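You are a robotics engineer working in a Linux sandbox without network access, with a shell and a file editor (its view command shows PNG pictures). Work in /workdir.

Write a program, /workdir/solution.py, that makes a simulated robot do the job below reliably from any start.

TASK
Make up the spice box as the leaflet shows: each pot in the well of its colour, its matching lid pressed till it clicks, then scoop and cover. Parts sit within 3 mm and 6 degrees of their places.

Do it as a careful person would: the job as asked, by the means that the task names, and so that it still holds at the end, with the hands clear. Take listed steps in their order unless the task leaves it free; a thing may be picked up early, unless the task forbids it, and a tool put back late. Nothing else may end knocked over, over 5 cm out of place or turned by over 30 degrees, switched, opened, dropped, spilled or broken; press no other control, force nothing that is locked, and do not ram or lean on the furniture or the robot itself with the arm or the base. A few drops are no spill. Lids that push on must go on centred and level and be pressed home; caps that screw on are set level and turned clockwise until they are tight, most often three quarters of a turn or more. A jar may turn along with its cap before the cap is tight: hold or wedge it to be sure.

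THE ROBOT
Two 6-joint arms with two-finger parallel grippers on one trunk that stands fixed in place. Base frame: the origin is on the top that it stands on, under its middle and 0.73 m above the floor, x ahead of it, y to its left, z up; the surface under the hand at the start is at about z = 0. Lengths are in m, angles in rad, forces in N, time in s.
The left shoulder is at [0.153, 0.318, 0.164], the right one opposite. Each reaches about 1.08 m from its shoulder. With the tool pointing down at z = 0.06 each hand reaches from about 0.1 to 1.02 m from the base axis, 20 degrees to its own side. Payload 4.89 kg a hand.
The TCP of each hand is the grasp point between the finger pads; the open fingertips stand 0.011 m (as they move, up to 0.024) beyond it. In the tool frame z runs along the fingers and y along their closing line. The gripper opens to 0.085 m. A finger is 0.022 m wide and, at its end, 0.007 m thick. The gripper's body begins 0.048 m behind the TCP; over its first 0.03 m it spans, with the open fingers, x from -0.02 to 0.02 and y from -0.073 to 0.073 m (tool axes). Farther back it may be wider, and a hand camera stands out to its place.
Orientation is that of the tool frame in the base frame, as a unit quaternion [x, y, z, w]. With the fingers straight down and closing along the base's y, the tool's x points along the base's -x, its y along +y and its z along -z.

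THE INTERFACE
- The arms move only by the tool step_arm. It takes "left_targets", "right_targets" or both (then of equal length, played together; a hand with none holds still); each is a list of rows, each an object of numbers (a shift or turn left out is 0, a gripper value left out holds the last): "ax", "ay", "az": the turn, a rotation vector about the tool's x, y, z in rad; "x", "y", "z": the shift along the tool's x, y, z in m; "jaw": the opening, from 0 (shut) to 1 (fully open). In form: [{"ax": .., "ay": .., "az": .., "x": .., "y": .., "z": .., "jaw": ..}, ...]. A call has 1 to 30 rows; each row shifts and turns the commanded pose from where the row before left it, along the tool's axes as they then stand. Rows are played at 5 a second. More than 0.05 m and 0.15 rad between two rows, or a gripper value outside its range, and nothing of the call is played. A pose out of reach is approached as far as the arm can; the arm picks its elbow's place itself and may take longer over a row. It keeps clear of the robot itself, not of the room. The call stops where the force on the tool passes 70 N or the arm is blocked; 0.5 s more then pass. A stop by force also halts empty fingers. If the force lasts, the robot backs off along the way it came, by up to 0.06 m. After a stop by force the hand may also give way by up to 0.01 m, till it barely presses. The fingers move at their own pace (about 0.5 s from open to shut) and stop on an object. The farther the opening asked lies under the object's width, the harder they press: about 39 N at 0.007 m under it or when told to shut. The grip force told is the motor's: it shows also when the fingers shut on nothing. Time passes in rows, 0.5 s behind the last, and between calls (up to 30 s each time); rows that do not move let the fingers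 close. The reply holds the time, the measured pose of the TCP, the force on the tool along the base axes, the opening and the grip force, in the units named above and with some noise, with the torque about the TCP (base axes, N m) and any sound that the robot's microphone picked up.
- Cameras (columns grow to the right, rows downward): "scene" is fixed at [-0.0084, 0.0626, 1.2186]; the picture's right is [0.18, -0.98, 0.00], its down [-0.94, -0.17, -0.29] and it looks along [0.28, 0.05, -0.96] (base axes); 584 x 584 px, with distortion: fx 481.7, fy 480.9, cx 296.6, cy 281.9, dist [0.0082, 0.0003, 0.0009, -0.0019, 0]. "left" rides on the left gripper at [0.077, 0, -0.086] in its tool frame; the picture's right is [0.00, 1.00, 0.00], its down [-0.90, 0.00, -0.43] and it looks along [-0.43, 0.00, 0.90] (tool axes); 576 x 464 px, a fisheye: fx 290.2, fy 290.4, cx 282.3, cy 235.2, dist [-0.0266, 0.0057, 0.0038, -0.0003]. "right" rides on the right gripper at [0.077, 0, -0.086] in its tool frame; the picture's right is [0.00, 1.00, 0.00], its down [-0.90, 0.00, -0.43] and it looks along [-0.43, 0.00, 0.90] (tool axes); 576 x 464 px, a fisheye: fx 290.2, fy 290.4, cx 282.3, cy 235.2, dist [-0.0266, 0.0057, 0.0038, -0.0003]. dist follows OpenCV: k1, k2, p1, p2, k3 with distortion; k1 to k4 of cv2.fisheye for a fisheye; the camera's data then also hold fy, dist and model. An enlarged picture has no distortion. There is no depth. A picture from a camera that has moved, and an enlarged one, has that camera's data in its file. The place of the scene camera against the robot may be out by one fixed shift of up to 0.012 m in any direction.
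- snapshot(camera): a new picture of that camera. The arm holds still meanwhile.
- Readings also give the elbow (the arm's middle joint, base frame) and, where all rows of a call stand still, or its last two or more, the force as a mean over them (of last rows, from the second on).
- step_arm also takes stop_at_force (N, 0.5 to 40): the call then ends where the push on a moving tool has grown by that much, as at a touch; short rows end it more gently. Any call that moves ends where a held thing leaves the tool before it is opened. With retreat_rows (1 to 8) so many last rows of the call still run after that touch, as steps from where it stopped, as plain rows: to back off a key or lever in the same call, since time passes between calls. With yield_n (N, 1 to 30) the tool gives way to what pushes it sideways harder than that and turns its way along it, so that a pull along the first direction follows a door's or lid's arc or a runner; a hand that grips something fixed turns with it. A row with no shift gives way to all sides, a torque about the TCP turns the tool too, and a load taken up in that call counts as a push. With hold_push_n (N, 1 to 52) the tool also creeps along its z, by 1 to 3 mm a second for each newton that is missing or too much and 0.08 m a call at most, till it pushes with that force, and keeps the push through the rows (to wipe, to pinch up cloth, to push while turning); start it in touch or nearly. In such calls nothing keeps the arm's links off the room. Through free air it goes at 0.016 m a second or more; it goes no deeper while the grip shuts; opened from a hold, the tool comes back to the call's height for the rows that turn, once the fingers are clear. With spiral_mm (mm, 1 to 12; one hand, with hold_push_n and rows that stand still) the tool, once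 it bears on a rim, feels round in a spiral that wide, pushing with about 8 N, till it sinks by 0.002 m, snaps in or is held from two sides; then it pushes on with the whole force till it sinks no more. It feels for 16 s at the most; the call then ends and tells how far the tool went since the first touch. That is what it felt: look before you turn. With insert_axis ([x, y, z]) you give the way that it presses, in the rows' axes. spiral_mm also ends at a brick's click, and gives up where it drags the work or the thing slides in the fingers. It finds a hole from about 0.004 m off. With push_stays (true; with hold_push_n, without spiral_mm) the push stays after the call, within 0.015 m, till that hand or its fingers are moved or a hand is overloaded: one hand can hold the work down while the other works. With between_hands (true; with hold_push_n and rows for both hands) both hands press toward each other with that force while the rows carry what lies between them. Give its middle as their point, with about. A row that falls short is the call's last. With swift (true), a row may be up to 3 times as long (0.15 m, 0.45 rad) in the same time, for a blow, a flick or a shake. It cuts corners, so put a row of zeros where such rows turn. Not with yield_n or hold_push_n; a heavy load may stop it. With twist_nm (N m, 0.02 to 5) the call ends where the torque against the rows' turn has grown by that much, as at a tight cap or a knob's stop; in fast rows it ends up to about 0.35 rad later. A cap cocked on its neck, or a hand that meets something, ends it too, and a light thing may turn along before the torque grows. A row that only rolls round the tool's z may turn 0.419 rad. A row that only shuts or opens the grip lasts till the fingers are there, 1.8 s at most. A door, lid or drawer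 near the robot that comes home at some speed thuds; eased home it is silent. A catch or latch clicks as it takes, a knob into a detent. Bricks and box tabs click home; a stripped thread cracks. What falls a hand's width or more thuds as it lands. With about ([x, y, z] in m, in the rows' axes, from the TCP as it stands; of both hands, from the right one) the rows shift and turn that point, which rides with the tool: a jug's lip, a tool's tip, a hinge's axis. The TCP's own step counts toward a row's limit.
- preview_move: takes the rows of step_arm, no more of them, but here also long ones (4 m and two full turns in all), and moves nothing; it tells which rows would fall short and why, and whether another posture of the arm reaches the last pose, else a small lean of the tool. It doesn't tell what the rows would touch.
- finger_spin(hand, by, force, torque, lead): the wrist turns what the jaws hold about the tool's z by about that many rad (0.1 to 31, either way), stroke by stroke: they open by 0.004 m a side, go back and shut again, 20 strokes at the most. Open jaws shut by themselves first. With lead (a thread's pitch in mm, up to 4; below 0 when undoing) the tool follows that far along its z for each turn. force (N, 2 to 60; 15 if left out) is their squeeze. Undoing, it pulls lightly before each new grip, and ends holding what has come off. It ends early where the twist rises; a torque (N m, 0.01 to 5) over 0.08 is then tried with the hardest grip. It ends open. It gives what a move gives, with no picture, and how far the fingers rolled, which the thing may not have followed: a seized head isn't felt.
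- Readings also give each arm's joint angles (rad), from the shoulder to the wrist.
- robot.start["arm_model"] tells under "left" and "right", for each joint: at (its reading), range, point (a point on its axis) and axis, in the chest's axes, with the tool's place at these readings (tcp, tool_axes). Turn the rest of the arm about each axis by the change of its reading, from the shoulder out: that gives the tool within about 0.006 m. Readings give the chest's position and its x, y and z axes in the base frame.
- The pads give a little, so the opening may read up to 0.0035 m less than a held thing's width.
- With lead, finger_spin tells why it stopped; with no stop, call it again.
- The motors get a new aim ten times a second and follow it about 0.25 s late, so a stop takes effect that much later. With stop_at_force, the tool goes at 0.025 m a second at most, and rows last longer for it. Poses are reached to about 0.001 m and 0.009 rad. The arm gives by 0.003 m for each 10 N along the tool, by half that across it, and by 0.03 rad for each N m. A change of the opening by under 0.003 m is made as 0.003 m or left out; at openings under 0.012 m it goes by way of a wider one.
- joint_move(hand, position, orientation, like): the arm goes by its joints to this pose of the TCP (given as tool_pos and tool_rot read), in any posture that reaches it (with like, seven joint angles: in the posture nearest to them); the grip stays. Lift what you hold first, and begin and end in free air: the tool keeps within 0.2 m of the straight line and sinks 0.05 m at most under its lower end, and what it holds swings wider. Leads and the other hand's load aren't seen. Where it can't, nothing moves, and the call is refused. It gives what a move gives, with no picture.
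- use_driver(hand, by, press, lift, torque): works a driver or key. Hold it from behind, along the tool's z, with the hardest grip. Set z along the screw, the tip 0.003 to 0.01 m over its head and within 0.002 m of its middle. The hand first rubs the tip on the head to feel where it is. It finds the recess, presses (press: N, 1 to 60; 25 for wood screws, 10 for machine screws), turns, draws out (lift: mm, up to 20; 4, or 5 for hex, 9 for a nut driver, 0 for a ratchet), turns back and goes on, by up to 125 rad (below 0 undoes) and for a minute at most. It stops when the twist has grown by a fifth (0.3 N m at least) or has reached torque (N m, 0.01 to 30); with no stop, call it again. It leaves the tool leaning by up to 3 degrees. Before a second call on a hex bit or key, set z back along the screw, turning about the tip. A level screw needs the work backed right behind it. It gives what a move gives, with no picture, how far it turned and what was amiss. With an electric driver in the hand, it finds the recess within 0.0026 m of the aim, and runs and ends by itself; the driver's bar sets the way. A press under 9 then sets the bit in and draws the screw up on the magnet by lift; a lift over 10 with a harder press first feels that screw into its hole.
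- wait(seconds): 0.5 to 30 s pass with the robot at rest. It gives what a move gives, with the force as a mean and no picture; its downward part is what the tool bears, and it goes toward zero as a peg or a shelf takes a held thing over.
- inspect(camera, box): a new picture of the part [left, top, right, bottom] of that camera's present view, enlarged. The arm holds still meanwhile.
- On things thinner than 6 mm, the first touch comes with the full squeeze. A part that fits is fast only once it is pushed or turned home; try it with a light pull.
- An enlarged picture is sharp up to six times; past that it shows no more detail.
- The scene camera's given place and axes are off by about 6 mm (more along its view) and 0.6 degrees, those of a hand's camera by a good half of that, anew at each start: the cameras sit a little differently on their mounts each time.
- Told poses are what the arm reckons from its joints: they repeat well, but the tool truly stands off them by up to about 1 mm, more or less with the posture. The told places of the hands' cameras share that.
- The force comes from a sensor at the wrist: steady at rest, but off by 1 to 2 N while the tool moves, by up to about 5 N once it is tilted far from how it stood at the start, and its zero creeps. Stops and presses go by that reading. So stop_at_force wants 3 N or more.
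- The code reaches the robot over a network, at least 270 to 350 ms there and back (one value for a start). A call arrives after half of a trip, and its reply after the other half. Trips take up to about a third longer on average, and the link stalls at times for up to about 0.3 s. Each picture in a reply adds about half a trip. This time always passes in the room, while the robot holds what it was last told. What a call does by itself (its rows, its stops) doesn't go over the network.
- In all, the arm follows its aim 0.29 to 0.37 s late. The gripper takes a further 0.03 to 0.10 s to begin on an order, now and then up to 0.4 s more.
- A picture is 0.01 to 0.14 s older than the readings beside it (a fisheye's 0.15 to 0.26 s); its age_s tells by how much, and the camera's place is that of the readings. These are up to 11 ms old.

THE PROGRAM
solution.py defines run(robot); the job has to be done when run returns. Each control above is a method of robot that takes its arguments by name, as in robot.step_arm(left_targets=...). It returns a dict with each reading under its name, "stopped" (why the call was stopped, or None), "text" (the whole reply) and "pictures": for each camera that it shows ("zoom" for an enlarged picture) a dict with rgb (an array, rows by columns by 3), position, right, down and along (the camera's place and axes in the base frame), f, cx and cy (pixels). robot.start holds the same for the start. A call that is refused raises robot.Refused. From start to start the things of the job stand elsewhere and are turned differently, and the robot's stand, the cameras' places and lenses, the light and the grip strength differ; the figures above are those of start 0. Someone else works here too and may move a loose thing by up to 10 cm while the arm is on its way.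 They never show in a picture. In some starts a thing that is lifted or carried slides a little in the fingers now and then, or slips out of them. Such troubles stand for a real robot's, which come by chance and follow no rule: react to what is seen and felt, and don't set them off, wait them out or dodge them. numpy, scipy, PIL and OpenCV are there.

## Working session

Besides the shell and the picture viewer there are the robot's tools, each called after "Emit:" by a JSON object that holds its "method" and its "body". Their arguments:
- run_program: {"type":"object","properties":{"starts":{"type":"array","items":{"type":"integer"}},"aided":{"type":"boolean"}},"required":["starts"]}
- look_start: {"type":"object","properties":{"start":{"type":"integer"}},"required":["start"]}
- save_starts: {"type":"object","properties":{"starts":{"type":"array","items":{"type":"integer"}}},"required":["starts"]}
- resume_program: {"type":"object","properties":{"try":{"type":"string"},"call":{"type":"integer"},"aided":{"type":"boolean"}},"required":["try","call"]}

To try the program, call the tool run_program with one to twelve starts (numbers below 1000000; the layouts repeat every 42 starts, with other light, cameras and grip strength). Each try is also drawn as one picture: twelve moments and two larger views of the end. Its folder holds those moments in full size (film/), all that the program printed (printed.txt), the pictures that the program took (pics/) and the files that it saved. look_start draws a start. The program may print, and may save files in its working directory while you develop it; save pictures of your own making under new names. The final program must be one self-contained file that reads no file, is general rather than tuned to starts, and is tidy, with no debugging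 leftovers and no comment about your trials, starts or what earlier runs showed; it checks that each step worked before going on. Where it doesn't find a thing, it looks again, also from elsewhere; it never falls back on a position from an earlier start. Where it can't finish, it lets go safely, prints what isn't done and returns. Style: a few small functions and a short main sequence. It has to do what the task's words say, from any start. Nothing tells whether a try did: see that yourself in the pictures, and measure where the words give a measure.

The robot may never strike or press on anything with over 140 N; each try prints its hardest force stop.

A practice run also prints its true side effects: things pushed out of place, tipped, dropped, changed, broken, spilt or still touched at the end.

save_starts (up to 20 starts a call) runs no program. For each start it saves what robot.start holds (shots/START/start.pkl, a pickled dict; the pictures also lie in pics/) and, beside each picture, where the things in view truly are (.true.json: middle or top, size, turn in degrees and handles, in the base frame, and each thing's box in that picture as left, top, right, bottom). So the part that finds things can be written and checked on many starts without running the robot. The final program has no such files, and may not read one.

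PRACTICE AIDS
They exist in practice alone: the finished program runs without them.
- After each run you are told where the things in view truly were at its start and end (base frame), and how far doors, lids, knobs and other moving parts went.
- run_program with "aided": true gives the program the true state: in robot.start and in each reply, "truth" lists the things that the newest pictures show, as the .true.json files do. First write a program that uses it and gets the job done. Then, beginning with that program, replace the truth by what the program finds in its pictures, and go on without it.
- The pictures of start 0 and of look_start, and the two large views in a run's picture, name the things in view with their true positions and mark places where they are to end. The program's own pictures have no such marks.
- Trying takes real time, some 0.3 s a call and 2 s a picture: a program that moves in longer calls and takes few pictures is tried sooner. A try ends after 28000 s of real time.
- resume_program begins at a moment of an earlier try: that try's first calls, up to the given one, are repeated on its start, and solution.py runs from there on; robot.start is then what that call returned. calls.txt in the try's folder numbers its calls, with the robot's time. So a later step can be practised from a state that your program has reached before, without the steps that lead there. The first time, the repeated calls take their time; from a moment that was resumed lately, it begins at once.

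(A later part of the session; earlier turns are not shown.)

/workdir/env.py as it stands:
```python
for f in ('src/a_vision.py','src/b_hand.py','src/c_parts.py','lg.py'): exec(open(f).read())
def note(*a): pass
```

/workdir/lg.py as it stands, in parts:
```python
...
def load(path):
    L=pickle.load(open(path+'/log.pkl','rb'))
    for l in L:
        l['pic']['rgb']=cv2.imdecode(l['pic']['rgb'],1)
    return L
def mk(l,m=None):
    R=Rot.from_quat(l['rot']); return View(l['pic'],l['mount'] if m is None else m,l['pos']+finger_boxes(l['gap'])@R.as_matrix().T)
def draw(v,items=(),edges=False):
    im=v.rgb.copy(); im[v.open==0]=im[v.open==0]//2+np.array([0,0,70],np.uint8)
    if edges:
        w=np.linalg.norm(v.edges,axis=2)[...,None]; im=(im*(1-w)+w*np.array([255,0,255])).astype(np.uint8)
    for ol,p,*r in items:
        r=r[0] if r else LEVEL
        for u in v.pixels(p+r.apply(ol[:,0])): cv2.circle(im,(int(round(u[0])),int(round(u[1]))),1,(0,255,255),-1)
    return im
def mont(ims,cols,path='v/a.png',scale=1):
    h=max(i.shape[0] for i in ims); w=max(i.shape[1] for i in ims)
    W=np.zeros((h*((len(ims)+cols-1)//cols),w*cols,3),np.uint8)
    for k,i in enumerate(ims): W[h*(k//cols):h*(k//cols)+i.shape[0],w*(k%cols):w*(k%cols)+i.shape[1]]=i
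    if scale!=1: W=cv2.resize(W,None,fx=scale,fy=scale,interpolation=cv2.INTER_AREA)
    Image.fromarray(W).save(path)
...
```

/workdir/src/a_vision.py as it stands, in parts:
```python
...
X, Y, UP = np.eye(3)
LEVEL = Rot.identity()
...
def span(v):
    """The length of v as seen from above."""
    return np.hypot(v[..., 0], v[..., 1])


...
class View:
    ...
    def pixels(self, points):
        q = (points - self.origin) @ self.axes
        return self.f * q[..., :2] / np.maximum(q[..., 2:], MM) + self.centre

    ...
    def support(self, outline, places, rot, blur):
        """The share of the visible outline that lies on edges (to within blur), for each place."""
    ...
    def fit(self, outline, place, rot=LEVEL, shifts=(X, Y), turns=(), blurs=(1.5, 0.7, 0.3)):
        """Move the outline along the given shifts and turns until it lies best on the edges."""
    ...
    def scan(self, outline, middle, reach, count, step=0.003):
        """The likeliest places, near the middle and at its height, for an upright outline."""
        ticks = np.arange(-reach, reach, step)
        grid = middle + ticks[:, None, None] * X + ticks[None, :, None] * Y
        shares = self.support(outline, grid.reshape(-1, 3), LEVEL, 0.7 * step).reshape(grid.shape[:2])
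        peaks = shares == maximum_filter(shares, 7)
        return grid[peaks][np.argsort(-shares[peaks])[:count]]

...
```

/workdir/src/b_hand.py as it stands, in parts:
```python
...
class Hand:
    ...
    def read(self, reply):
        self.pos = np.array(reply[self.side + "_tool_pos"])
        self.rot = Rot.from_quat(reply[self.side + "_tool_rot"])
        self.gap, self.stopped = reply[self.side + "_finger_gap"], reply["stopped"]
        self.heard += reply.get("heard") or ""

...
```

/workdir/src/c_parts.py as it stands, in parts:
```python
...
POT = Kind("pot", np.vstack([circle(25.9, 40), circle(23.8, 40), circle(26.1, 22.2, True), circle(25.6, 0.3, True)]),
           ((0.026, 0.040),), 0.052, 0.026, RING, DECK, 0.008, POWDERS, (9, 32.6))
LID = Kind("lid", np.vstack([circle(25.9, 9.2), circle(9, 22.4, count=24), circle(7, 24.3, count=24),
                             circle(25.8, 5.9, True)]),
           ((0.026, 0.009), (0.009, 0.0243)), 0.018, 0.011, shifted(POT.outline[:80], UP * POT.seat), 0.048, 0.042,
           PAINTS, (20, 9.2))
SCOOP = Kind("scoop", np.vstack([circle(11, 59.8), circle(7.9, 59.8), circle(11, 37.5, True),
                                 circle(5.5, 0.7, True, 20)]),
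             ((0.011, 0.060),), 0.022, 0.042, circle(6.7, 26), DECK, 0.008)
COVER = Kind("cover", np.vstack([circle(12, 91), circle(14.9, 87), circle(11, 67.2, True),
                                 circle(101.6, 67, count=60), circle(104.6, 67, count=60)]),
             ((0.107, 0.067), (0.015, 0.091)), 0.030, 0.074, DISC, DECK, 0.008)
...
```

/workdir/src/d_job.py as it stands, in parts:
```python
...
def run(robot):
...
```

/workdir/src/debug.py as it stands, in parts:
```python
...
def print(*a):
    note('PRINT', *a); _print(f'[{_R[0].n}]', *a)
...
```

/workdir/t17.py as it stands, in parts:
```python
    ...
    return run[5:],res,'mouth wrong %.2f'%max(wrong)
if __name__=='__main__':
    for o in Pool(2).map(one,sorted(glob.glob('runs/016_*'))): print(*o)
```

Emit:
{"method": "run_program", "body": {"starts": [42,43,44,45,46,47,48,49,50,51,57,58], "aided": true}}

```text
start 42: the program ran to its end; ended at 873 s after 480 calls; force stops 0; side effects: none; picture: runs/018_start42/film.png
truly, at the start (base frame, m): spice box base middle [0.35, -0.052, 0.013], turned -87.0 degrees; chilli pot middle [0.391, 0.235, 0.024], turned -86.0 degrees; turmeric pot middle [0.301, 0.317, 0.024], turned -86.0 degrees; mint pot middle [0.397, 0.149, 0.024], turned -86.0 degrees; salt pot middle [0.312, 0.143, 0.024], turned -86.0 degrees; cumin pot middle [0.306, 0.23, 0.024], turned -86.0 degrees; pepper pot middle [0.385, 0.322, 0.024], turned -86.0 degrees; spice scoop middle [0.466, 0.24, 0.034], turned -86.0 degrees; spice box cover middle [0.366, -0.334, 0.05], turned -92.0 degrees; chilli lid middle [0.22, 0.224, 0.016], turned -86.0 degrees; turmeric lid middle [0.201, -0.415, 0.016], turned -92.0 degrees; mint lid middle [0.207, -0.241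, 0.016], turned -92.0 degrees; salt lid middle [0.215, 0.311, 0.016], turned -86.0 degrees; cumin lid middle [0.226, 0.137, 0.016], turned -86.0 degrees; pepper lid middle [0.204, -0.328, 0.016], turned -92.0 degrees; spice box leaflet middle [0.634, -0.05, 0.133], turned -90.0 degrees
truly, at the end (base frame, m): spice box base middle [0.351, -0.052, 0.013], turned -87.0 degrees; chilli pot middle [0.356, -0.119, 0.028], turned -163.0 degrees; turmeric pot middle [0.411, -0.082, 0.028], turned -112.0 degrees; mint pot middle [0.408, -0.015, 0.028], turned -99.0 degrees; salt pot middle [0.347, 0.014, 0.028], turned -40.0 degrees; cumin pot middle [0.291, -0.023, 0.028], turned -121.0 degrees; pepper pot middle [0.296, -0.088, 0.028], turned -139.0 degrees; spice scoop middle [0.352, -0.052, 0.038], turned -121.0 degrees; spice box cover middle [0.351, -0.053, 0.054], turned -56.0 degrees; chilli lid middle [0.356, -0.119, 0.054], turned -97.0 degrees; turmeric lid middle [0.411, -0.082, 0.054], turned 32.0 degrees; mint lid middle [0.408, -0.015, 0.054], turned 154.0 degrees; salt lid middle [0.347, 0.014, 0.055], turned -17.0 degrees; cumin lid middle [0.291, -0.023, 0.054], turned -90.0 degrees; pepper lid middle [0.296, -0.088, 0.055], turned 42.0 degrees; spice cover tray middle [0.325, -0.332, 0.006], turned -92.0 degrees
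[158] the cumin pot is not where it was
[480] The spice box is made up.
calls 480 pictures 148 time 873.3

start 43: the program ran to its end; ended at 827 s after 454 calls; force stops 0; side effects: none; picture: runs/018_start43/film.png
truly, at the start (base frame, m): spice box base middle [0.364, -0.046, 0.013], turned -89.0 degrees; chilli pot middle [0.39, 0.223, 0.024], turned -89.0 degrees; turmeric pot middle [0.304, 0.309, 0.024], turned -89.0 degrees; mint pot middle [0.39, 0.136, 0.024], turned -89.0 degrees; salt pot middle [0.305, 0.135, 0.024], turned -89.0 degrees; cumin pot middle [0.305, 0.222, 0.024], turned -89.0 degrees; pepper pot middle [0.389, 0.31, 0.024], turned -89.0 degrees; spice scoop middle [0.465, 0.224, 0.034], turned -89.0 degrees; spice box cover middle [0.382, -0.338, 0.05], turned -88.0 degrees; chilli lid middle [0.219, 0.221, 0.016], turned -89.0 degrees; turmeric lid middle [0.223, -0.431, 0.016], turned -88.0 degrees; mint lid middle [0.217, -0.257, 0.016], turned -88.0 degrees; salt lid middle [0.218, 0.308, 0.016], turned -89.0 degrees; cumin lid middle [0.219, 0.134, 0.016], turned -89.0 degrees; pepper lid middle [0.22, -0.344, 0.016], turned -88.0 degrees; spice box leaflet middle [0.632, -0.041, 0.133], turned -89.0 degrees
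truly, at the end (base frame, m): spice box base middle [0.365, -0.046, 0.013], turned -89.0 degrees; chilli pot middle [0.365, -0.114, 0.028], turned -67.0 degrees; turmeric pot middle [0.424, -0.079, 0.028], turned -111.0 degrees; mint pot middle [0.422, -0.011, 0.028], turned -99.0 degrees; salt pot middle [0.364, 0.021, 0.028], turned -48.0 degrees; cumin pot middle [0.307, -0.014, 0.028], turned -111.0 degrees; pepper pot middle [0.308, -0.08, 0.028], turned -135.0 degrees; spice scoop middle [0.364, -0.045, 0.038], turned -122.0 degrees; spice box cover middle [0.364, -0.046, 0.054], turned -51.0 degrees; chilli lid middle [0.365, -0.114, 0.054], turned -98.0 degrees; turmeric lid middle [0.424, -0.079, 0.054], turned 34.0 degrees; mint lid middle [0.422, -0.011, 0.054], turned -18.0 degrees; salt lid middle [0.364, 0.021, 0.054], turned -17.0 degrees; cumin lid middle [0.307, -0.014, 0.054], turned -90.0 degrees; pepper lid middle [0.308, -0.08, 0.054], turned 45.0 degrees; spice cover tray middle [0.341, -0.34, 0.006], turned -88.0 degrees
[454] The spice box is made up.
calls 454 pictures 127 time 826.6

start 44: the program ran to its end; ended at 904 s after 464 calls; force stops 0; side effects: none; picture: runs/018_start44/film.png
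truly, at the start (base frame, m): spice box base middle [0.363, -0.073, 0.013], turned -91.0 degrees; chilli pot middle [0.395, 0.25, 0.024], turned -95.0 degrees; turmeric pot middle [0.319, 0.345, 0.024], turned -95.0 degrees; mint pot middle [0.387, 0.164, 0.024], turned -95.0 degrees; salt pot middle [0.302, 0.172, 0.024], turned -95.0 degrees; cumin pot middle [0.31, 0.258, 0.024], turned -95.0 degrees; pepper pot middle [0.403, 0.337, 0.024], turned -95.0 degrees; spice scoop middle [0.47, 0.243, 0.034], turned -95.0 degrees; spice box cover middle [0.38, -0.348, 0.05], turned -92.0 degrees; chilli lid middle [0.225, 0.267, 0.016], turned -95.0 degrees; turmeric lid middle [0.216, -0.43, 0.016], turned -92.0 degrees; mint lid middle [0.221, -0.256, 0.016], turned -92.0 degrees; salt lid middle [0.233, 0.353, 0.016], turned -95.0 degrees; cumin lid middle [0.216, 0.18, 0.016], turned -95.0 degrees; pepper lid middle [0.218, -0.343, 0.016], turned -92.0 degrees; spice box leaflet middle [0.625, -0.06, 0.133], turned -90.0 degrees
truly, at the end (base frame, m): spice box base middle [0.364, -0.073, 0.013], turned -91.0 degrees; chilli pot middle [0.363, -0.141, 0.028], turned -68.0 degrees; turmeric pot middle [0.422, -0.107, 0.028], turned -112.0 degrees; mint pot middle [0.423, -0.041, 0.028], turned -109.0 degrees; salt pot middle [0.365, -0.007, 0.028], turned -60.0 degrees; cumin pot middle [0.307, -0.039, 0.028], turned -117.0 degrees; pepper pot middle [0.306, -0.105, 0.028], turned -144.0 degrees; spice scoop middle [0.364, -0.072, 0.038], turned -130.0 degrees; spice box cover middle [0.364, -0.073, 0.054], turned -54.0 degrees; chilli lid middle [0.363, -0.141, 0.054], turned -26.0 degrees; turmeric lid middle [0.422, -0.107, 0.054], turned -147.0 degrees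; mint lid middle [0.423, -0.041, 0.054], turned -23.0 degrees; salt lid middle [0.365, -0.007, 0.054], turned -40.0 degrees; cumin lid middle [0.307, -0.039, 0.054], turned -100.0 degrees; pepper lid middle [0.306, -0.105, 0.054], turned 47.0 degrees; spice cover tray middle [0.339, -0.347, 0.006], turned -92.0 degrees
[445] the cover did not go in
[464] The spice box is made up.
calls 464 pictures 133 time 903.5

start 45: the program ran to its end; ended at 968 s after 516 calls; force stops 0; side effects: none; picture: runs/018_start45/film.png
truly, at the start (base frame, m): spice box base middle [0.366, -0.11, 0.013], turned -85.0 degrees; chilli pot middle [0.398, 0.166, 0.024], turned -93.0 degrees; turmeric pot middle [0.318, 0.258, 0.024], turned -93.0 degrees; mint pot middle [0.393, 0.079, 0.024], turned -93.0 degrees; salt pot middle [0.308, 0.084, 0.024], turned -93.0 degrees; cumin pot middle [0.313, 0.171, 0.024], turned -93.0 degrees; pepper pot middle [0.403, 0.253, 0.024], turned -93.0 degrees; spice scoop middle [0.473, 0.162, 0.034], turned -93.0 degrees; spice box cover middle [0.362, -0.425, 0.05], turned -101.0 degrees; chilli lid middle [0.227, 0.176, 0.016], turned -93.0 degrees; turmeric lid middle [0.187, -0.481, 0.016], turned -101.0 degrees; mint lid middle [0.219, -0.31, 0.016], turned -101.0 degrees; salt lid middle [0.232, 0.263, 0.016], turned -93.0 degrees; cumin lid middle [0.222, 0.09, 0.016], turned -93.0 degrees; pepper lid middle [0.203, -0.395, 0.016], turned -101.0 degrees; spice box leaflet middle [0.625, -0.11, 0.133], turned -90.0 degrees
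truly, at the end (base frame, m): spice box base middle [0.367, -0.11, 0.013], turned -85.0 degrees; chilli pot middle [0.371, -0.178, 0.028], turned -164.0 degrees; turmeric pot middle [0.428, -0.139, 0.028], turned -117.0 degrees; mint pot middle [0.421, -0.071, 0.028], turned -107.0 degrees; salt pot middle [0.362, -0.044, 0.028], turned -44.0 degrees; cumin pot middle [0.307, -0.082, 0.028], turned -113.0 degrees; pepper pot middle [0.312, -0.148, 0.028], turned -127.0 degrees; spice scoop middle [0.366, -0.11, 0.038], turned -122.0 degrees; spice box cover middle [0.366, -0.109, 0.054], turned -54.0 degrees; chilli lid middle [0.371, -0.178, 0.054], turned -103.0 degrees; turmeric lid middle [0.428, -0.139, 0.054], turned 27.0 degrees; mint lid middle [0.421, -0.071, 0.054], turned -32.0 degrees; salt lid middle [0.362, -0.044, 0.054], turned -19.0 degrees; cumin lid middle [0.307, -0.082, 0.054], turned -94.0 degrees; pepper lid middle [0.312, -0.148, 0.054], turned -139.0 degrees; spice cover tray middle [0.322, -0.417, 0.006], turned -101.0 degrees
[78] stopped stopped in row 5 (left hand): the held thing left the tool; the commanded pose is now the measured one
[78] the mint pot has left the fingers
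[315] the chilli lid is not where it was
[516] The spice box is made up.
calls 516 pictures 182 time 967.8

start 46: the program ran to its end; ended at 857 s after 446 calls; force stops 0; side effects: none; picture: runs/018_start46/film.png
truly, at the start (base frame, m): spice box base middle [0.343, -0.08, 0.013], turned -90.0 degrees; chilli pot middle [0.401, 0.232, 0.024], turned -93.0 degrees; turmeric pot middle [0.321, 0.324, 0.024], turned -93.0 degrees; mint pot middle [0.397, 0.146, 0.024], turned -93.0 degrees; salt pot middle [0.312, 0.15, 0.024], turned -93.0 degrees; cumin pot middle [0.316, 0.237, 0.024], turned -93.0 degrees; pepper pot middle [0.406, 0.319, 0.024], turned -93.0 degrees; spice scoop middle [0.476, 0.228, 0.034], turned -93.0 degrees; spice box cover middle [0.374, -0.37, 0.05], turned -93.0 degrees; chilli lid middle [0.23, 0.242, 0.016], turned -93.0 degrees; turmeric lid middle [0.209, -0.449, 0.016], turned -93.0 degrees; mint lid middle [0.217, -0.275, 0.016], turned -93.0 degrees; salt lid middle [0.235, 0.329, 0.016], turned -93.0 degrees; cumin lid middle [0.226, 0.155, 0.016], turned -93.0 degrees; pepper lid middle [0.213, -0.362, 0.016], turned -93.0 degrees; spice box leaflet middle [0.625, -0.06, 0.133], turned -90.0 degrees
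truly, at the end (base frame, m): spice box base middle [0.344, -0.08, 0.013], turned -90.0 degrees; chilli pot middle [0.343, -0.148, 0.028], turned -68.0 degrees; turmeric pot middle [0.402, -0.114, 0.028], turned -115.0 degrees; mint pot middle [0.402, -0.046, 0.028], turned -108.0 degrees; salt pot middle [0.345, -0.013, 0.028], turned -58.0 degrees; cumin pot middle [0.286, -0.047, 0.028], turned -122.0 degrees; pepper pot middle [0.286, -0.112, 0.028], turned -144.0 degrees; spice scoop middle [0.344, -0.079, 0.038], turned -129.0 degrees; spice box cover middle [0.345, -0.079, 0.054], turned -51.0 degrees; chilli lid middle [0.343, -0.148, 0.055], turned -21.0 degrees; turmeric lid middle [0.402, -0.114, 0.054], turned 28.0 degrees; mint lid middle [0.402, -0.046, 0.054], turned 152.0 degrees; salt lid middle [0.345, -0.013, 0.054], turned -33.0 degrees; cumin lid middle [0.286, -0.047, 0.054], turned -99.0 degrees; pepper lid middle [0.286, -0.112, 0.054], turned 45.0 degrees; spice cover tray middle [0.334, -0.368, 0.006], turned -93.0 degrees
[446] The spice box is made up.
calls 446 pictures 131 time 857.0

start 47: the program ran to its end; ended at 823 s after 447 calls; force stops 0; side effects: none; picture: runs/018_start47/film.png
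truly, at the start (base frame, m): spice box base middle [0.34, -0.06, 0.013], turned -90.0 degrees; chilli pot middle [0.394, 0.211, 0.024], turned -89.0 degrees; turmeric pot middle [0.308, 0.296, 0.024], turned -89.0 degrees; mint pot middle [0.396, 0.124, 0.024], turned -89.0 degrees; salt pot middle [0.311, 0.122, 0.024], turned -89.0 degrees; cumin pot middle [0.309, 0.209, 0.024], turned -89.0 degrees; pepper pot middle [0.393, 0.298, 0.024], turned -89.0 degrees; spice scoop middle [0.469, 0.212, 0.034], turned -89.0 degrees; spice box cover middle [0.372, -0.334, 0.05], turned -93.0 degrees; chilli lid middle [0.223, 0.207, 0.016], turned -89.0 degrees; turmeric lid middle [0.206, -0.414, 0.016], turned -93.0 degrees; mint lid middle [0.214, -0.24, 0.016], turned -93.0 degrees; salt lid middle [0.222, 0.294, 0.016], turned -89.0 degrees; cumin lid middle [0.225, 0.12, 0.016], turned -89.0 degrees; pepper lid middle [0.21, -0.327, 0.016], turned -93.0 degrees; spice box leaflet middle [0.63, -0.079, 0.133], turned -89.0 degrees
truly, at the end (base frame, m): spice box base middle [0.341, -0.06, 0.013], turned -90.0 degrees; chilli pot middle [0.341, -0.127, 0.028], turned -68.0 degrees; turmeric pot middle [0.399, -0.094, 0.028], turned -112.0 degrees; mint pot middle [0.399, -0.026, 0.028], turned -100.0 degrees; salt pot middle [0.34, 0.006, 0.028], turned -50.0 degrees; cumin pot middle [0.283, -0.027, 0.028], turned -113.0 degrees; pepper pot middle [0.283, -0.093, 0.028], turned -135.0 degrees; spice scoop middle [0.341, -0.06, 0.038], turned -122.0 degrees; spice box cover middle [0.34, -0.059, 0.054], turned -55.0 degrees; chilli lid middle [0.341, -0.127, 0.055], turned -100.0 degrees; turmeric lid middle [0.399, -0.094, 0.054], turned 32.0 degrees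; mint lid middle [0.399, -0.026, 0.055], turned 132.0 degrees; salt lid middle [0.34, 0.006, 0.054], turned -17.0 degrees; cumin lid middle [0.283, -0.027, 0.054], turned -92.0 degrees; pepper lid middle [0.283, -0.093, 0.055], turned 44.0 degrees; spice cover tray middle [0.331, -0.333, 0.006], turned -93.0 degrees
[447] The spice box is made up.
calls 447 pictures 127 time 823.2

start 48: the program ran to its end; ended at 887 s after 473 calls; force stops 0; side effects: none; picture: runs/018_start48/film.png
truly, at the start (base frame, m): spice box base middle [0.364, -0.083, 0.013], turned -85.0 degrees; chilli pot middle [0.385, 0.227, 0.024], turned -94.0 degrees; turmeric pot middle [0.307, 0.319, 0.024], turned -94.0 degrees; mint pot middle [0.379, 0.14, 0.024], turned -94.0 degrees; salt pot middle [0.295, 0.146, 0.024], turned -94.0 degrees; cumin pot middle [0.301, 0.232, 0.024], turned -94.0 degrees; pepper pot middle [0.392, 0.313, 0.024], turned -94.0 degrees; spice scoop middle [0.46, 0.221, 0.034], turned -94.0 degrees; spice box cover middle [0.373, -0.361, 0.05], turned -89.0 degrees; chilli lid middle [0.215, 0.238, 0.016], turned -94.0 degrees; turmeric lid middle [0.212, -0.45, 0.016], turned -89.0 degrees; mint lid middle [0.21, -0.276, 0.016], turned -89.0 degrees; salt lid middle [0.221, 0.325, 0.016], turned -94.0 degrees; cumin lid middle [0.209, 0.152, 0.016], turned -94.0 degrees; pepper lid middle [0.211, -0.363, 0.016], turned -89.0 degrees; spice box leaflet middle [0.63, -0.052, 0.133], turned -90.0 degrees
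truly, at the end (base frame, m): spice box base middle [0.364, -0.083, 0.013], turned -85.0 degrees; chilli pot middle [0.371, -0.15, 0.028], turned -162.0 degrees; turmeric pot middle [0.425, -0.111, 0.028], turned -112.0 degrees; mint pot middle [0.42, -0.044, 0.028], turned -105.0 degrees; salt pot middle [0.359, -0.017, 0.028], turned -48.0 degrees; cumin pot middle [0.304, -0.055, 0.028], turned -118.0 degrees; pepper pot middle [0.31, -0.121, 0.028], turned -179.0 degrees; spice scoop middle [0.365, -0.083, 0.038], turned -128.0 degrees; spice box cover middle [0.365, -0.082, 0.054], turned -52.0 degrees; chilli lid middle [0.371, -0.15, 0.055], turned -16.0 degrees; turmeric lid middle [0.425, -0.111, 0.054], turned 22.0 degrees; mint lid middle [0.42, -0.044, 0.054], turned -27.0 degrees; salt lid middle [0.359, -0.017, 0.054], turned -29.0 degrees; cumin lid middle [0.304, -0.055, 0.054], turned -97.0 degrees; pepper lid middle [0.31, -0.121, 0.054], turned 45.0 degrees; spice cover tray middle [0.332, -0.362, 0.006], turned -89.0 degrees
[135] the pepper pot is not where it was
[473] The spice box is made up.
calls 473 pictures 141 time 887.1

start 49: the program ran to its end; ended at 840 s after 457 calls; force stops 0; side effects: none; picture: runs/018_start49/film.png
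truly, at the start (base frame, m): spice box base middle [0.354, -0.054, 0.013], turned -86.0 degrees; chilli pot middle [0.389, 0.23, 0.024], turned -90.0 degrees; turmeric pot middle [0.303, 0.316, 0.024], turned -90.0 degrees; mint pot middle [0.389, 0.143, 0.024], turned -90.0 degrees; salt pot middle [0.304, 0.142, 0.024], turned -90.0 degrees; cumin pot middle [0.304, 0.229, 0.024], turned -90.0 degrees; pepper pot middle [0.388, 0.317, 0.024], turned -90.0 degrees; spice scoop middle [0.464, 0.23, 0.034], turned -90.0 degrees; spice box cover middle [0.357, -0.352, 0.05], turned -78.0 degrees; chilli lid middle [0.218, 0.229, 0.016], turned -90.0 degrees; turmeric lid middle [0.215, -0.47, 0.016], turned -78.0 degrees; mint lid middle [0.18, -0.299, 0.016], turned -78.0 degrees; salt lid middle [0.217, 0.316, 0.016], turned -90.0 degrees; cumin lid middle [0.218, 0.142, 0.016], turned -90.0 degrees; pepper lid middle [0.198, -0.385, 0.016], turned -78.0 degrees; spice box leaflet middle [0.615, -0.059, 0.133], turned -91.0 degrees
truly, at the end (base frame, m): spice box base middle [0.355, -0.055, 0.013], turned -86.0 degrees; chilli pot middle [0.36, -0.122, 0.028], turned -166.0 degrees; turmeric pot middle [0.416, -0.084, 0.028], turned -114.0 degrees; mint pot middle [0.411, -0.016, 0.028], turned -101.0 degrees; salt pot middle [0.351, 0.012, 0.028], turned -44.0 degrees; cumin pot middle [0.295, -0.025, 0.028], turned -114.0 degrees; pepper pot middle [0.299, -0.091, 0.028], turned -137.0 degrees; spice scoop middle [0.355, -0.055, 0.038], turned -123.0 degrees; spice box cover middle [0.355, -0.054, 0.054], turned -40.0 degrees; chilli lid middle [0.36, -0.123, 0.055], turned -10.0 degrees; turmeric lid middle [0.416, -0.084, 0.055], turned -151.0 degrees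; mint lid middle [0.411, -0.016, 0.055], turned -22.0 degrees; salt lid middle [0.351, 0.012, 0.055], turned -21.0 degrees; cumin lid middle [0.295, -0.025, 0.054], turned -92.0 degrees; pepper lid middle [0.299, -0.091, 0.054], turned 50.0 degrees; spice cover tray middle [0.316, -0.36, 0.006], turned -78.0 degrees
[236] something is in the way of the turmeric lid
[457] The spice box is made up.
calls 457 pictures 130 time 839.5

start 50: the program ran to its end; ended at 840 s after 458 calls; force stops 0; side effects: none; picture: runs/018_start50/film.png
truly, at the start (base frame, m): spice box base middle [0.34, -0.06, 0.013], turned -90.0 degrees; chilli pot middle [0.391, 0.223, 0.024], turned -88.0 degrees; turmeric pot middle [0.302, 0.306, 0.024], turned -88.0 degrees; mint pot middle [0.394, 0.136, 0.024], turned -88.0 degrees; salt pot middle [0.309, 0.132, 0.024], turned -88.0 degrees; cumin pot middle [0.306, 0.219, 0.024], turned -88.0 degrees; pepper pot middle [0.387, 0.309, 0.024], turned -88.0 degrees; spice scoop middle [0.466, 0.226, 0.034], turned -88.0 degrees; spice box cover middle [0.356, -0.345, 0.05], turned -95.0 degrees; chilli lid middle [0.22, 0.216, 0.016], turned -88.0 degrees; turmeric lid middle [0.186, -0.416, 0.016], turned -95.0 degrees; mint lid middle [0.203, -0.243, 0.016], turned -95.0 degrees; salt lid middle [0.216, 0.302, 0.016], turned -88.0 degrees; cumin lid middle [0.224, 0.129, 0.016], turned -88.0 degrees; pepper lid middle [0.195, -0.33, 0.016], turned -95.0 degrees; spice box leaflet middle [0.627, -0.047, 0.133], turned -92.0 degrees
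truly, at the end (base frame, m): spice box base middle [0.341, -0.06, 0.013], turned -90.0 degrees; chilli pot middle [0.341, -0.127, 0.028], turned -67.0 degrees; turmeric pot middle [0.399, -0.094, 0.028], turned -112.0 degrees; mint pot middle [0.399, -0.026, 0.028], turned -100.0 degrees; salt pot middle [0.341, 0.006, 0.028], turned -49.0 degrees; cumin pot middle [0.284, -0.027, 0.028], turned -112.0 degrees; pepper pot middle [0.283, -0.093, 0.028], turned -136.0 degrees; spice scoop middle [0.34, -0.06, 0.038], turned -123.0 degrees; spice box cover middle [0.341, -0.06, 0.054], turned -58.0 degrees; chilli lid middle [0.341, -0.128, 0.055], turned -99.0 degrees; turmeric lid middle [0.399, -0.094, 0.054], turned 29.0 degrees; mint lid middle [0.399, -0.026, 0.055], turned -23.0 degrees; salt lid middle [0.341, 0.006, 0.054], turned -17.0 degrees; cumin lid middle [0.284, -0.027, 0.054], turned -91.0 degrees; pepper lid middle [0.284, -0.093, 0.055], turned 121.0 degrees; spice cover tray middle [0.315, -0.341, 0.006], turned -95.0 degrees
[458] The spice box is made up.
calls 458 pictures 126 time 839.4

start 51: the program ran to its end; ended at 905 s after 481 calls; force stops 0; side effects: none; picture: runs/018_start51/film.png
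truly, at the start (base frame, m): spice box base middle [0.372, -0.076, 0.013], turned -83.0 degrees; chilli pot middle [0.39, 0.22, 0.024], turned -90.0 degrees; turmeric pot middle [0.305, 0.307, 0.024], turned -90.0 degrees; mint pot middle [0.39, 0.133, 0.024], turned -90.0 degrees; salt pot middle [0.305, 0.133, 0.024], turned -90.0 degrees; cumin pot middle [0.305, 0.22, 0.024], turned -90.0 degrees; pepper pot middle [0.39, 0.307, 0.024], turned -90.0 degrees; spice scoop middle [0.465, 0.22, 0.034], turned -90.0 degrees; spice box cover middle [0.352, -0.363, 0.05], turned -87.0 degrees; chilli lid middle [0.219, 0.22, 0.016], turned -90.0 degrees; turmeric lid middle [0.195, -0.458, 0.016], turned -87.0 degrees; mint lid middle [0.186, -0.285, 0.016], turned -87.0 degrees; salt lid middle [0.219, 0.307, 0.016], turned -90.0 degrees; cumin lid middle [0.219, 0.133, 0.016], turned -90.0 degrees; pepper lid middle [0.191, -0.372, 0.016], turned -87.0 degrees; spice box leaflet middle [0.618, -0.097, 0.133], turned -92.0 degrees
truly, at the end (base frame, m): spice box base middle [0.373, -0.076, 0.013], turned -83.0 degrees; chilli pot middle [0.382, -0.142, 0.028], turned -164.0 degrees; turmeric pot middle [0.435, -0.101, 0.028], turned -112.0 degrees; mint pot middle [0.427, -0.035, 0.028], turned -100.0 degrees; salt pot middle [0.365, -0.009, 0.028], turned -43.0 degrees; cumin pot middle [0.312, -0.051, 0.028], turned -113.0 degrees; pepper pot middle [0.32, -0.115, 0.028], turned -136.0 degrees; spice scoop middle [0.373, -0.075, 0.038], turned -122.0 degrees; spice box cover middle [0.373, -0.075, 0.054], turned -51.0 degrees; chilli lid middle [0.382, -0.142, 0.054], turned -99.0 degrees; turmeric lid middle [0.435, -0.101, 0.055], turned 22.0 degrees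; mint lid middle [0.427, -0.034, 0.055], turned -20.0 degrees; salt lid middle [0.365, -0.009, 0.054], turned -20.0 degrees; cumin lid middle [0.312, -0.051, 0.054], turned -91.0 degrees; pepper lid middle [0.32, -0.115, 0.055], turned 19.0 degrees; spice cover tray middle [0.311, -0.365, 0.006], turned -87.0 degrees
[315] the pepper lid is not where it was
[481] The spice box is made up.
calls 481 pictures 147 time 904.9

start 57: the program ran to its end; ended at 870 s after 488 calls; force stops 0; side effects: none; picture: runs/018_start57/film.png
truly, at the start (base frame, m): spice box base middle [0.34, -0.06, 0.013], turned -90.0 degrees; chilli pot middle [0.399, 0.212, 0.024], turned -89.0 degrees; turmeric pot middle [0.312, 0.297, 0.024], turned -89.0 degrees; mint pot middle [0.401, 0.125, 0.024], turned -89.0 degrees; salt pot middle [0.316, 0.123, 0.024], turned -89.0 degrees; cumin pot middle [0.314, 0.21, 0.024], turned -89.0 degrees; pepper pot middle [0.397, 0.299, 0.024], turned -89.0 degrees; spice scoop middle [0.474, 0.213, 0.034], turned -89.0 degrees; spice box cover middle [0.358, -0.351, 0.05], turned -98.0 degrees; chilli lid middle [0.228, 0.208, 0.016], turned -89.0 degrees; turmeric lid middle [0.186, -0.417, 0.016], turned -98.0 degrees; mint lid middle [0.209, -0.244, 0.016], turned -98.0 degrees; salt lid middle [0.226, 0.295, 0.016], turned -89.0 degrees; cumin lid middle [0.23, 0.121, 0.016], turned -89.0 degrees; pepper lid middle [0.197, -0.33, 0.016], turned -98.0 degrees; spice box leaflet middle [0.625, -0.06, 0.133], turned -90.0 degrees
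truly, at the end (base frame, m): spice box base middle [0.341, -0.06, 0.013], turned -90.0 degrees; chilli pot middle [0.342, -0.128, 0.028], turned 168.0 degrees; turmeric pot middle [0.399, -0.094, 0.028], turned -112.0 degrees; mint pot middle [0.399, -0.026, 0.028], turned -101.0 degrees; salt pot middle [0.341, 0.006, 0.028], turned -50.0 degrees; cumin pot middle [0.284, -0.027, 0.028], turned -113.0 degrees; pepper pot middle [0.283, -0.093, 0.028], turned -136.0 degrees; spice scoop middle [0.34, -0.059, 0.038], turned -123.0 degrees; spice box cover middle [0.341, -0.06, 0.054], turned -59.0 degrees; chilli lid middle [0.342, -0.128, 0.055], turned -98.0 degrees; turmeric lid middle [0.399, -0.094, 0.054], turned 27.0 degrees; mint lid middle [0.399, -0.026, 0.054], turned -26.0 degrees; salt lid middle [0.341, 0.006, 0.054], turned -19.0 degrees; cumin lid middle [0.283, -0.027, 0.055], turned -93.0 degrees; pepper lid middle [0.283, -0.093, 0.054], turned 120.0 degrees; spice cover tray middle [0.317, -0.346, 0.006], turned -98.0 degrees
[120] stopped stopped in row 10 (left hand): the held thing left the tool; the commanded pose is now the measured one
[120] the chilli pot has left the fingers
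[488] The spice box is made up.
calls 488 pictures 152 time 869.9

start 58: the program ran to its end; ended at 1645 s after 914 calls; force stops 0; side effects: none; picture: runs/018_start58/film.png
truly, at the start (base frame, m): spice box base middle [0.345, -0.094, 0.013], turned -96.0 degrees; chilli pot middle [0.387, 0.209, 0.024], turned -83.0 degrees; turmeric pot middle [0.292, 0.286, 0.024], turned -83.0 degrees; mint pot middle [0.397, 0.123, 0.024], turned -83.0 degrees; salt pot middle [0.312, 0.113, 0.024], turned -83.0 degrees; cumin pot middle [0.302, 0.199, 0.024], turned -83.0 degrees; pepper pot middle [0.377, 0.296, 0.024], turned -83.0 degrees; spice scoop middle [0.461, 0.218, 0.034], turned -83.0 degrees; spice box cover middle [0.357, -0.412, 0.05], turned -102.0 degrees; chilli lid middle [0.217, 0.189, 0.016], turned -83.0 degrees; turmeric lid middle [0.18, -0.464, 0.016], turned -102.0 degrees; mint lid middle [0.216, -0.294, 0.016], turned -102.0 degrees; salt lid middle [0.207, 0.276, 0.016], turned -83.0 degrees; cumin lid middle [0.227, 0.103, 0.016], turned -83.0 degrees; pepper lid middle [0.198, -0.379, 0.016], turned -102.0 degrees; spice box leaflet middle [0.625, -0.11, 0.133], turned -90.0 degrees
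truly, at the end (base frame, m): spice box base middle [0.346, -0.095, 0.013], turned -96.0 degrees; chilli pot middle [0.338, -0.162, 0.028], turned -63.0 degrees; turmeric pot middle [0.4, -0.134, 0.028], turned -112.0 degrees; mint pot middle [0.407, -0.067, 0.028], turned -96.0 degrees; salt pot middle [0.353, -0.029, 0.028], turned -45.0 degrees; cumin pot middle [0.291, -0.056, 0.028], turned -105.0 degrees; pepper pot middle [0.285, -0.122, 0.028], turned -130.0 degrees; spice scoop middle [0.461, 0.218, 0.034], turned -83.0 degrees; spice box cover middle [0.357, -0.412, 0.05], turned -102.0 degrees; chilli lid middle [0.338, -0.162, 0.054], turned -93.0 degrees; turmeric lid middle [0.4, -0.133, 0.055], turned 26.0 degrees; mint lid middle [0.407, -0.067, 0.054], turned 152.0 degrees; salt lid middle [0.353, -0.029, 0.054], turned -6.0 degrees; cumin lid middle [0.291, -0.056, 0.054], turned -86.0 degrees; pepper lid middle [0.285, -0.122, 0.054], turned -140.0 degrees; spice cover tray middle [0.316, -0.404, 0.006], turned -102.0 degrees
[508] the scoop is not to be seen
[611] the scoop is not to be seen
[709] the scoop is not to be seen
[808] the scoop is not to be seen
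[913] the scoop is not to be seen
[914] Not done: scoop, cover
calls 914 pictures 577 time 1644.7
```

```bash
cd /workdir && grep "examine scoop" runs/018_start58/notes.txt | head -14; for d in runs/018_start* runs/016_start*; do echo $d $(grep "examine scoop" $d/notes.txt | awk '$NF>0.45{print $NF}' | head -8); done; grep -B8 -A8 "did not go in" runs/018_start44/notes.txt | cut -c1-150;  grep -B6 -A3 "in the way" runs/018_start49/notes.txt | cut -c1-150
```

```text
  43 p26    65.8 examine scoop [0.5053 -0.2330 0.0092] 0.523
  44 p27    65.8 examine scoop [0.5225 -0.2388 0.0151] 0.443
 424 p136  751.2 examine scoop [0.2934 -0.0586 -0.0104] 0.238
 425 p137  751.2 examine scoop [0.3636 -0.0332 -0.0380] 0.439
 429 p139  781.8 examine scoop [0.4761 0.0611 0.0571] 0.331
 430 p140  781.8 examine scoop [0.2935 -0.0019 0.0096] 0.186
 451 p159  798.5 examine scoop [0.5058 -0.2333 0.0092] 0.517
 452 p160  798.5 examine scoop [0.5240 -0.2384 0.0137] 0.473
 473 p180  828.0 examine scoop [0.2902 -0.0488 0.0420] 0.317
 474 p181  828.0 examine scoop [0.3635 -0.0331 -0.0357] 0.447
 482 p187  860.0 examine scoop [0.5479 0.0188 -0.0011] 0.302
 483 p188  860.0 examine scoop [0.5488 0.0169 -0.0025] 0.284
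 506 p209  881.0 examine scoop [0.5315 -0.2001 0.0070] 0.475
 507 p210  881.0 examine scoop [0.5267 -0.2410 0.0122] 0.461
runs/018_start42 0.816 0.858 0.865 0.837
runs/018_start43 0.790 0.881 0.826 0.831
runs/018_start44 0.822 0.562 0.869 0.857 0.856
runs/018_start45 0.460 0.875 0.563 0.864 0.862 0.851 0.869 0.896
runs/018_start46 0.820 0.871 0.840 0.862
runs/018_start47 0.487 0.875 0.899 0.862 0.872
runs/018_start48 0.819 0.803 0.899 0.862 0.810
runs/018_start49 0.818 0.920 0.844 0.829
runs/018_start50 0.784 0.847 0.838 0.849
runs/018_start51 0.462 0.462 0.866 0.886 0.861 0.869
runs/018_start57 0.779 0.850 0.878 0.813 0.867
runs/018_start58 0.523 0.517 0.473 0.475 0.461 0.471 0.465 0.503
runs/016_start10 0.842 0.764 0.887 0.842 0.856
runs/016_start11 0.856 0.907 0.808 0.843
runs/016_start12 0.786 0.826 0.790 0.852
runs/016_start13 0.469 0.457 0.815 0.922 0.850 0.827
runs/016_start14 0.455 0.451 0.819 0.900 0.845 0.832
runs/016_start15 0.822 0.833 0.830 0.849
runs/016_start2 0.827 0.877 0.887 0.900 0.840
runs/016_start3 0.478 0.548 0.812 0.462 0.847 0.783 0.854
runs/016_start4 0.795 0.888 0.836 0.884
runs/016_start5 0.457 0.490 0.878 0.862 0.897 0.882 0.917 0.894
runs/016_start6 0.807 0.494 0.508 0.859 0.774 0.843
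runs/016_start8 0.797 0.841 0.865 0.864
 426 p124  833.2 examine cover [0.3803 -0.3479 0.0050] 0.781
 429 p125  837.8 examine cover [0.3805 -0.3477 0.0044] 0.787
 432 p125  845.5 grip 0.029 [-0.0005 0.0006 -0.0003]
 433 p125  845.5 pose cover [48.7 0.0]
 436 p126  852.7 track_base [0.0002 0.0010 0.0000] 0.414
 437 p127  852.7 mouth [-0.4 -0.1 0.0] 0.440
 438 p128  852.7 held [-0.9 0.0 0.5] [0.1 -0.3] 0.785
 445 p128  870.4 seated True [0.7 0.2 6.2] 
 445 p128  870.4 PRINT the cover did not go in
 446 p128  870.4 pose cover [48.8 0.0]
 449 p129  874.3 track_base [0.0000 0.0001 0.0000] 0.424
 450 p130  874.3 mouth [-0.3 0.0 0.0] 0.444
 451 p131  874.3 held [-1.4 1.3 -3.1] [1.1 -0.8] 0.777
 458 p131  892.6 seated True [-0.2 -0.4 1.4] 
 461 p132  895.6 examine cover [0.3643 -0.0729 0.0084] 0.774
 464 p132  903.5 PRINT The spice box is made up.
 222 p78   394.7 examine lid [0.4097 -0.0169 0.0438] 1.008
 226 p78   408.1 press 35 snap [0.8 0.5 0.3]
 228 p78   410.6 == turmeric lid
 229 p78   410.6 pose turmeric lid [-55.3 30.0]
 231 p79   416.6 examine lid [0.2151 -0.4696 0.0034] 1.034
 234 p80   422.9 examine lid [0.2153 -0.4692 0.0033] 0.849
 236 p80   427.9 PRINT something is in the way of the turmeric lid
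 240 p82   433.4 examine pot [0.2181 -0.4715 0.0020] 0.516
 241 p83   433.4 examine pot [0.2022 -0.3932 0.0024] 0.425
 242 p84   433.4 examine lid [0.2152 -0.4693 0.0034] 0.990
```

```bash
cd /workdir && cat > t18.py <<'E'
exec(open('env.py').read())
L=load('runs/018_start58')
ov=[i for i,l in enumerate(L) if l['name']=='overlook']; print(ov[:12])
sc=np.array([0.461,0.218,0.004]); ims=[]
for i in ov[:9]:
    l=L[i]; v=mk(l); u=v.pixels(sc[None]+UP*0.03)[0]
    print(i,l['side'],l['place'].round(2),u.round(),v.rgb.shape,v.support(SCOOP.outline,sc,LEVEL,0.002).round(2),v.fit(SCOOP.outline,sc,blurs=(1.5,0.7))[2].round(2),[(p.round(3).tolist(),round(float(v.fit(SCOOP.outline,p,blurs=(1.5,.7))[2]),2)) for p in v.scan(SCOOP.outline,l['place']+UP*0.004,0.27,3)])
    if l['side']=='left': ims.append(draw(v,[(SCOOP.outline[::3],sc)]))
mont(ims[:3],3)
E
python t18.py
```

```text
[0, 9, 29, 120, 138, 141, 162, 182, 189, 212, 232, 235]
0 right [0.34 0.   0.  ] [461. 430.] (576, 576, 3) [0.13] 0.41 [([0.466, 0.216, 0.004], 0.41), ([0.547, -0.039, 0.004], 0.37), ([0.565, -0.03, 0.004], 0.37)]
9 right [ 0.32 -0.32  0.  ] [701. 448.] (576, 576, 3) [0.] 0.0 [([0.533, -0.236, 0.004], 0.44), ([0.512, -0.233, 0.004], 0.43), ([0.221, -0.296, 0.004], 0.47)]
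29 left [0.32 0.28 0.  ] [241. 441.] (576, 576, 3) [0.31] 0.32 [([0.524, 0.016, 0.004], 0.27), ([0.464, 0.22, 0.004], 0.32), ([0.359, 0.286, 0.004], 0.24)]
120 right [0.34 0.   0.  ] [459. 436.] (576, 576, 3) [0.42] 0.38 [([0.292, -0.057, 0.004], 0.53), ([0.352, -0.03, 0.004], 0.49), ([0.406, -0.066, 0.004], 0.42)]
138 left [0.32 0.28 0.  ] [240. 441.] (576, 576, 3) [0.31] 0.32 [([0.521, 0.016, 0.004], 0.27), ([0.464, 0.22, 0.004], 0.32), ([0.221, 0.091, 0.004], 0.29)]
141 right [ 0.32 -0.32  0.  ] [701. 449.] (576, 576, 3) [0.] 0.0 [([0.512, -0.233, 0.004], 0.43), ([0.533, -0.236, 0.004], 0.43), ([0.557, -0.224, 0.004], 0.41)]
162 right [0.34 0.   0.  ] [461. 437.] (576, 576, 3) [0.43] 0.39 [([0.292, -0.057, 0.004], 0.56), ([0.352, -0.03, 0.004], 0.47), ([0.406, -0.066, 0.004], 0.41)]
182 left [0.32 0.28 0.  ] [318. 445.] (576, 576, 3) [0.29] 0.3 [([0.533, 0.031, 0.004], 0.48), ([0.32, 0.031, 0.004], 0.35), ([0.464, 0.22, 0.004], 0.3)]
189 right [ 0.32 -0.32  0.  ] [470. 603.] (576, 576, 3) [0.] 0.0 [([0.533, -0.239, 0.004], 0.43), ([0.512, -0.236, 0.004], 0.39), ([0.557, -0.224, 0.004], 0.4)]
```

View /workdir/v/a.png

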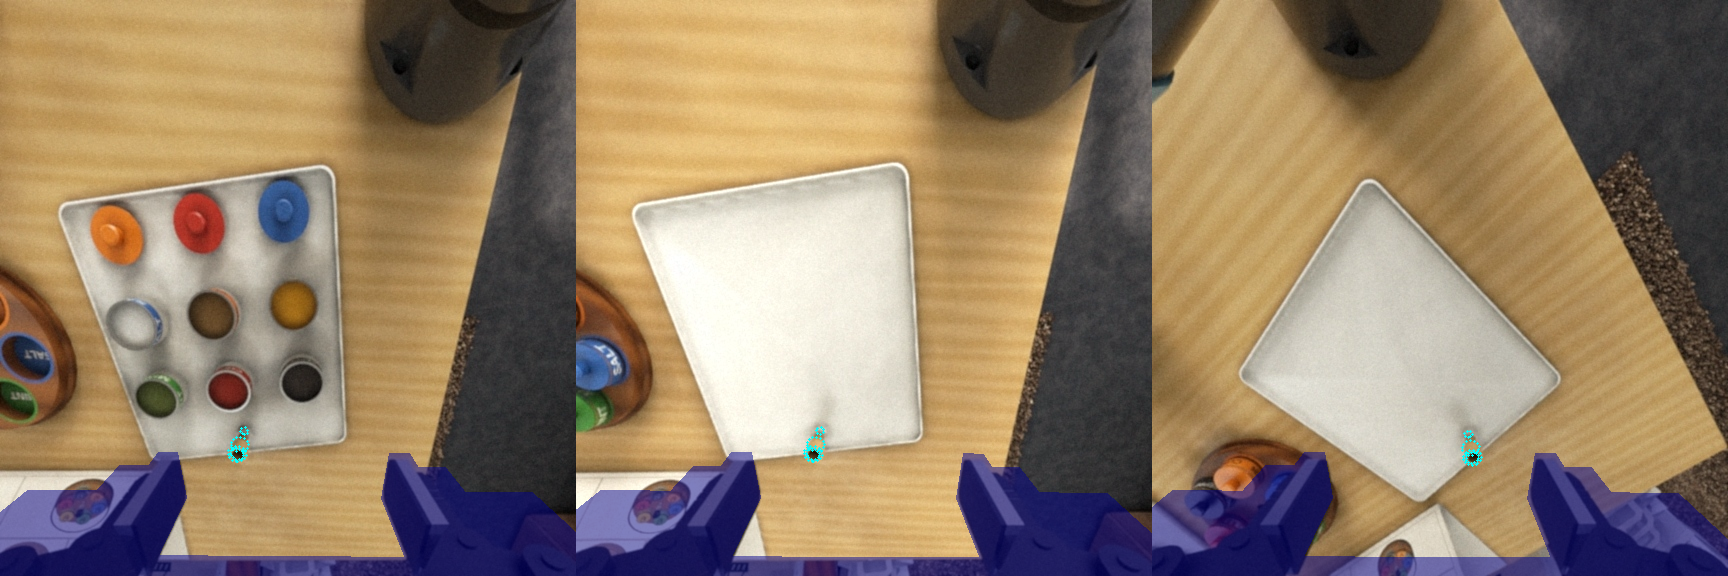

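```bash
cd /workdir && cat > t19.py <<'E'
exec(open('env.py').read())
from multiprocessing import Pool
K={k.name:k for k in (POT,LID,SCOOP,COVER)}
def one(run):
    L=load(run); out=[]
    ov=[l for l in L if l['name']=='overlook'][1:3]
    for l in ov:
        v=mk(l)
        for kn,k in K.items():
            true=[np.r_[t['centre'][:2],0.004] for t in l['truth'] if t['name'].endswith(kn) and abs(t['centre'][1]-l['place'][1])<0.25]
            if not true: continue
            fits=sorted([v.fit(k.outline,g,blurs=(1.5,0.7)) for g in v.scan(k.outline,l['place']+UP*0.004,0.27,10 if kn in('pot','lid') else 4)],key=lambda f:-f[2])
            for t in true:
                m=[(i,f[2]) for i,f in enumerate(fits) if span(f[0]-t)<0.01]
                out.append((kn,run[5:],*(m[0] if m else (99,0))))
    return out
if __name__=='__main__':
    O=sum(Pool(2).map(one,sorted(glob.glob('runs/01[68]_*'))),[])
    for kn in K:
        o=sorted([x for x in O if x[0]==kn],key=lambda x:x[3]); print(kn,len(o),'median %.2f'%o[len(o)//2][3],'max rank',max(x[2] for x in o),[(x[1][4:],x[2],round(float(x[3]),2)) for x in o[:6]])
E
time python t19.py
```

```text
pot 144 median 0.55 max rank 9 [('start49', 7, 0.42), ('start49', 6, 0.44), ('start3', 6, 0.44), ('start11', 9, 0.44), ('start43', 7, 0.44), ('start15', 7, 0.44)]
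lid 144 median 0.71 max rank 2 [('start45', 2, 0.56), ('start47', 2, 0.58), ('start3', 2, 0.59), ('start47', 2, 0.6), ('start3', 2, 0.6), ('start2', 2, 0.6)]
scoop 24 median 0.42 max rank 3 [('start58', 0, 0.32), ('start45', 2, 0.33), ('start4', 0, 0.34), ('start15', 3, 0.34), ('start3', 0, 0.36), ('start44', 0, 0.37)]
cover 24 median 0.65 max rank 0 [('start15', 0, 0.56), ('start6', 0, 0.6), ('start11', 0, 0.61), ('start48', 0, 0.62), ('start51', 0, 0.62), ('start12', 0, 0.62)]
real	1m5.967s
user	1m59.328s
sys	0m7.553s
```

```bash
cd /workdir && sed -n '229,240p' runs/018_start49/calls.txt | cut -c1-420; grep -A22 "== turmeric lid" runs/018_start49/notes.txt | tail -14 | cut -c1-120; cat > t20.py <<'E'
exec(open('env.py').read())
L=load('runs/018_start49')
for i in range(79,92): l=L[i]; print(i,l['name'],l['call'],l['pos'].round(4))
mont([mk(L[i]).rgb for i in (79,80,81)],3)
E
python t20.py
```

```text
229 411.0 s preview_move
230 416.6 s step_arm
231 417.0 s inspect
232 419.0 s step_arm
233 422.9 s step_arm
234 423.2 s inspect
235 424.8 s step_arm
236 427.9 s step_arm
237 429.8 s step_arm
238 433.4 s step_arm
239 433.7 s inspect
240 436.9 s inspect
 244 p86   433.4 examine scoop [0.2197 -0.4727 0.0092] 0.324
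 245 p87   433.4 examine cover [0.3562 -0.3522 0.0048] 0.805
 246 p87   433.4 pose turmeric lid [27.4 30.0]
 248 p88   452.2 examine lid [0.2146 -0.4699 0.0034] 0.999
 251 p89   458.4 examine lid [0.2146 -0.4699 0.0039] 0.938
 254 p89   464.7 grip 0.018 [0.0002 0.0002 0.0001]
 255 p89   464.7 pose turmeric lid [-46.5 30.0]
 258 p90   472.9 track_base [-0.0005 0.0012 0.0000] 0.617
 259 p91   472.9 mouth [1.0 -0.2 0.0] 0.959
 260 p92   472.9 held [0.4 0.0 0.2] [0.1 -0.7] 0.958
 263 p92   484.3 seated True [0.1 0.2 1.4] 
 266 p93   487.3 examine lid [0.4144 -0.0835 0.0433] 1.013
 270 p93   500.4 press 35 snap [1.1 0.7 0.1]
 272 p93   502.9 == chilli lid
79 examine 231 [ 0.219  -0.4764  0.1334]
80 examine 234 [ 0.2192 -0.4753  0.062 ]
81 overlook 239 [ 0.3295 -0.4963  0.2808]
82 examine 240 [ 0.3295 -0.4963  0.2808]
83 examine 241 [ 0.3295 -0.4963  0.2808]
84 examine 242 [ 0.3295 -0.4963  0.2808]
85 examine 243 [ 0.3295 -0.4963  0.2808]
86 examine 244 [ 0.3295 -0.4963  0.2808]
87 examine 245 [ 0.3295 -0.4963  0.2808]
88 examine 248 [ 0.2213 -0.4665  0.1348]
89 examine 251 [ 0.2216 -0.4661  0.0621]
90 track_base 258 [ 0.4644 -0.1377  0.1512]
91 find_mouth 259 [ 0.4644 -0.1377  0.1512]
```

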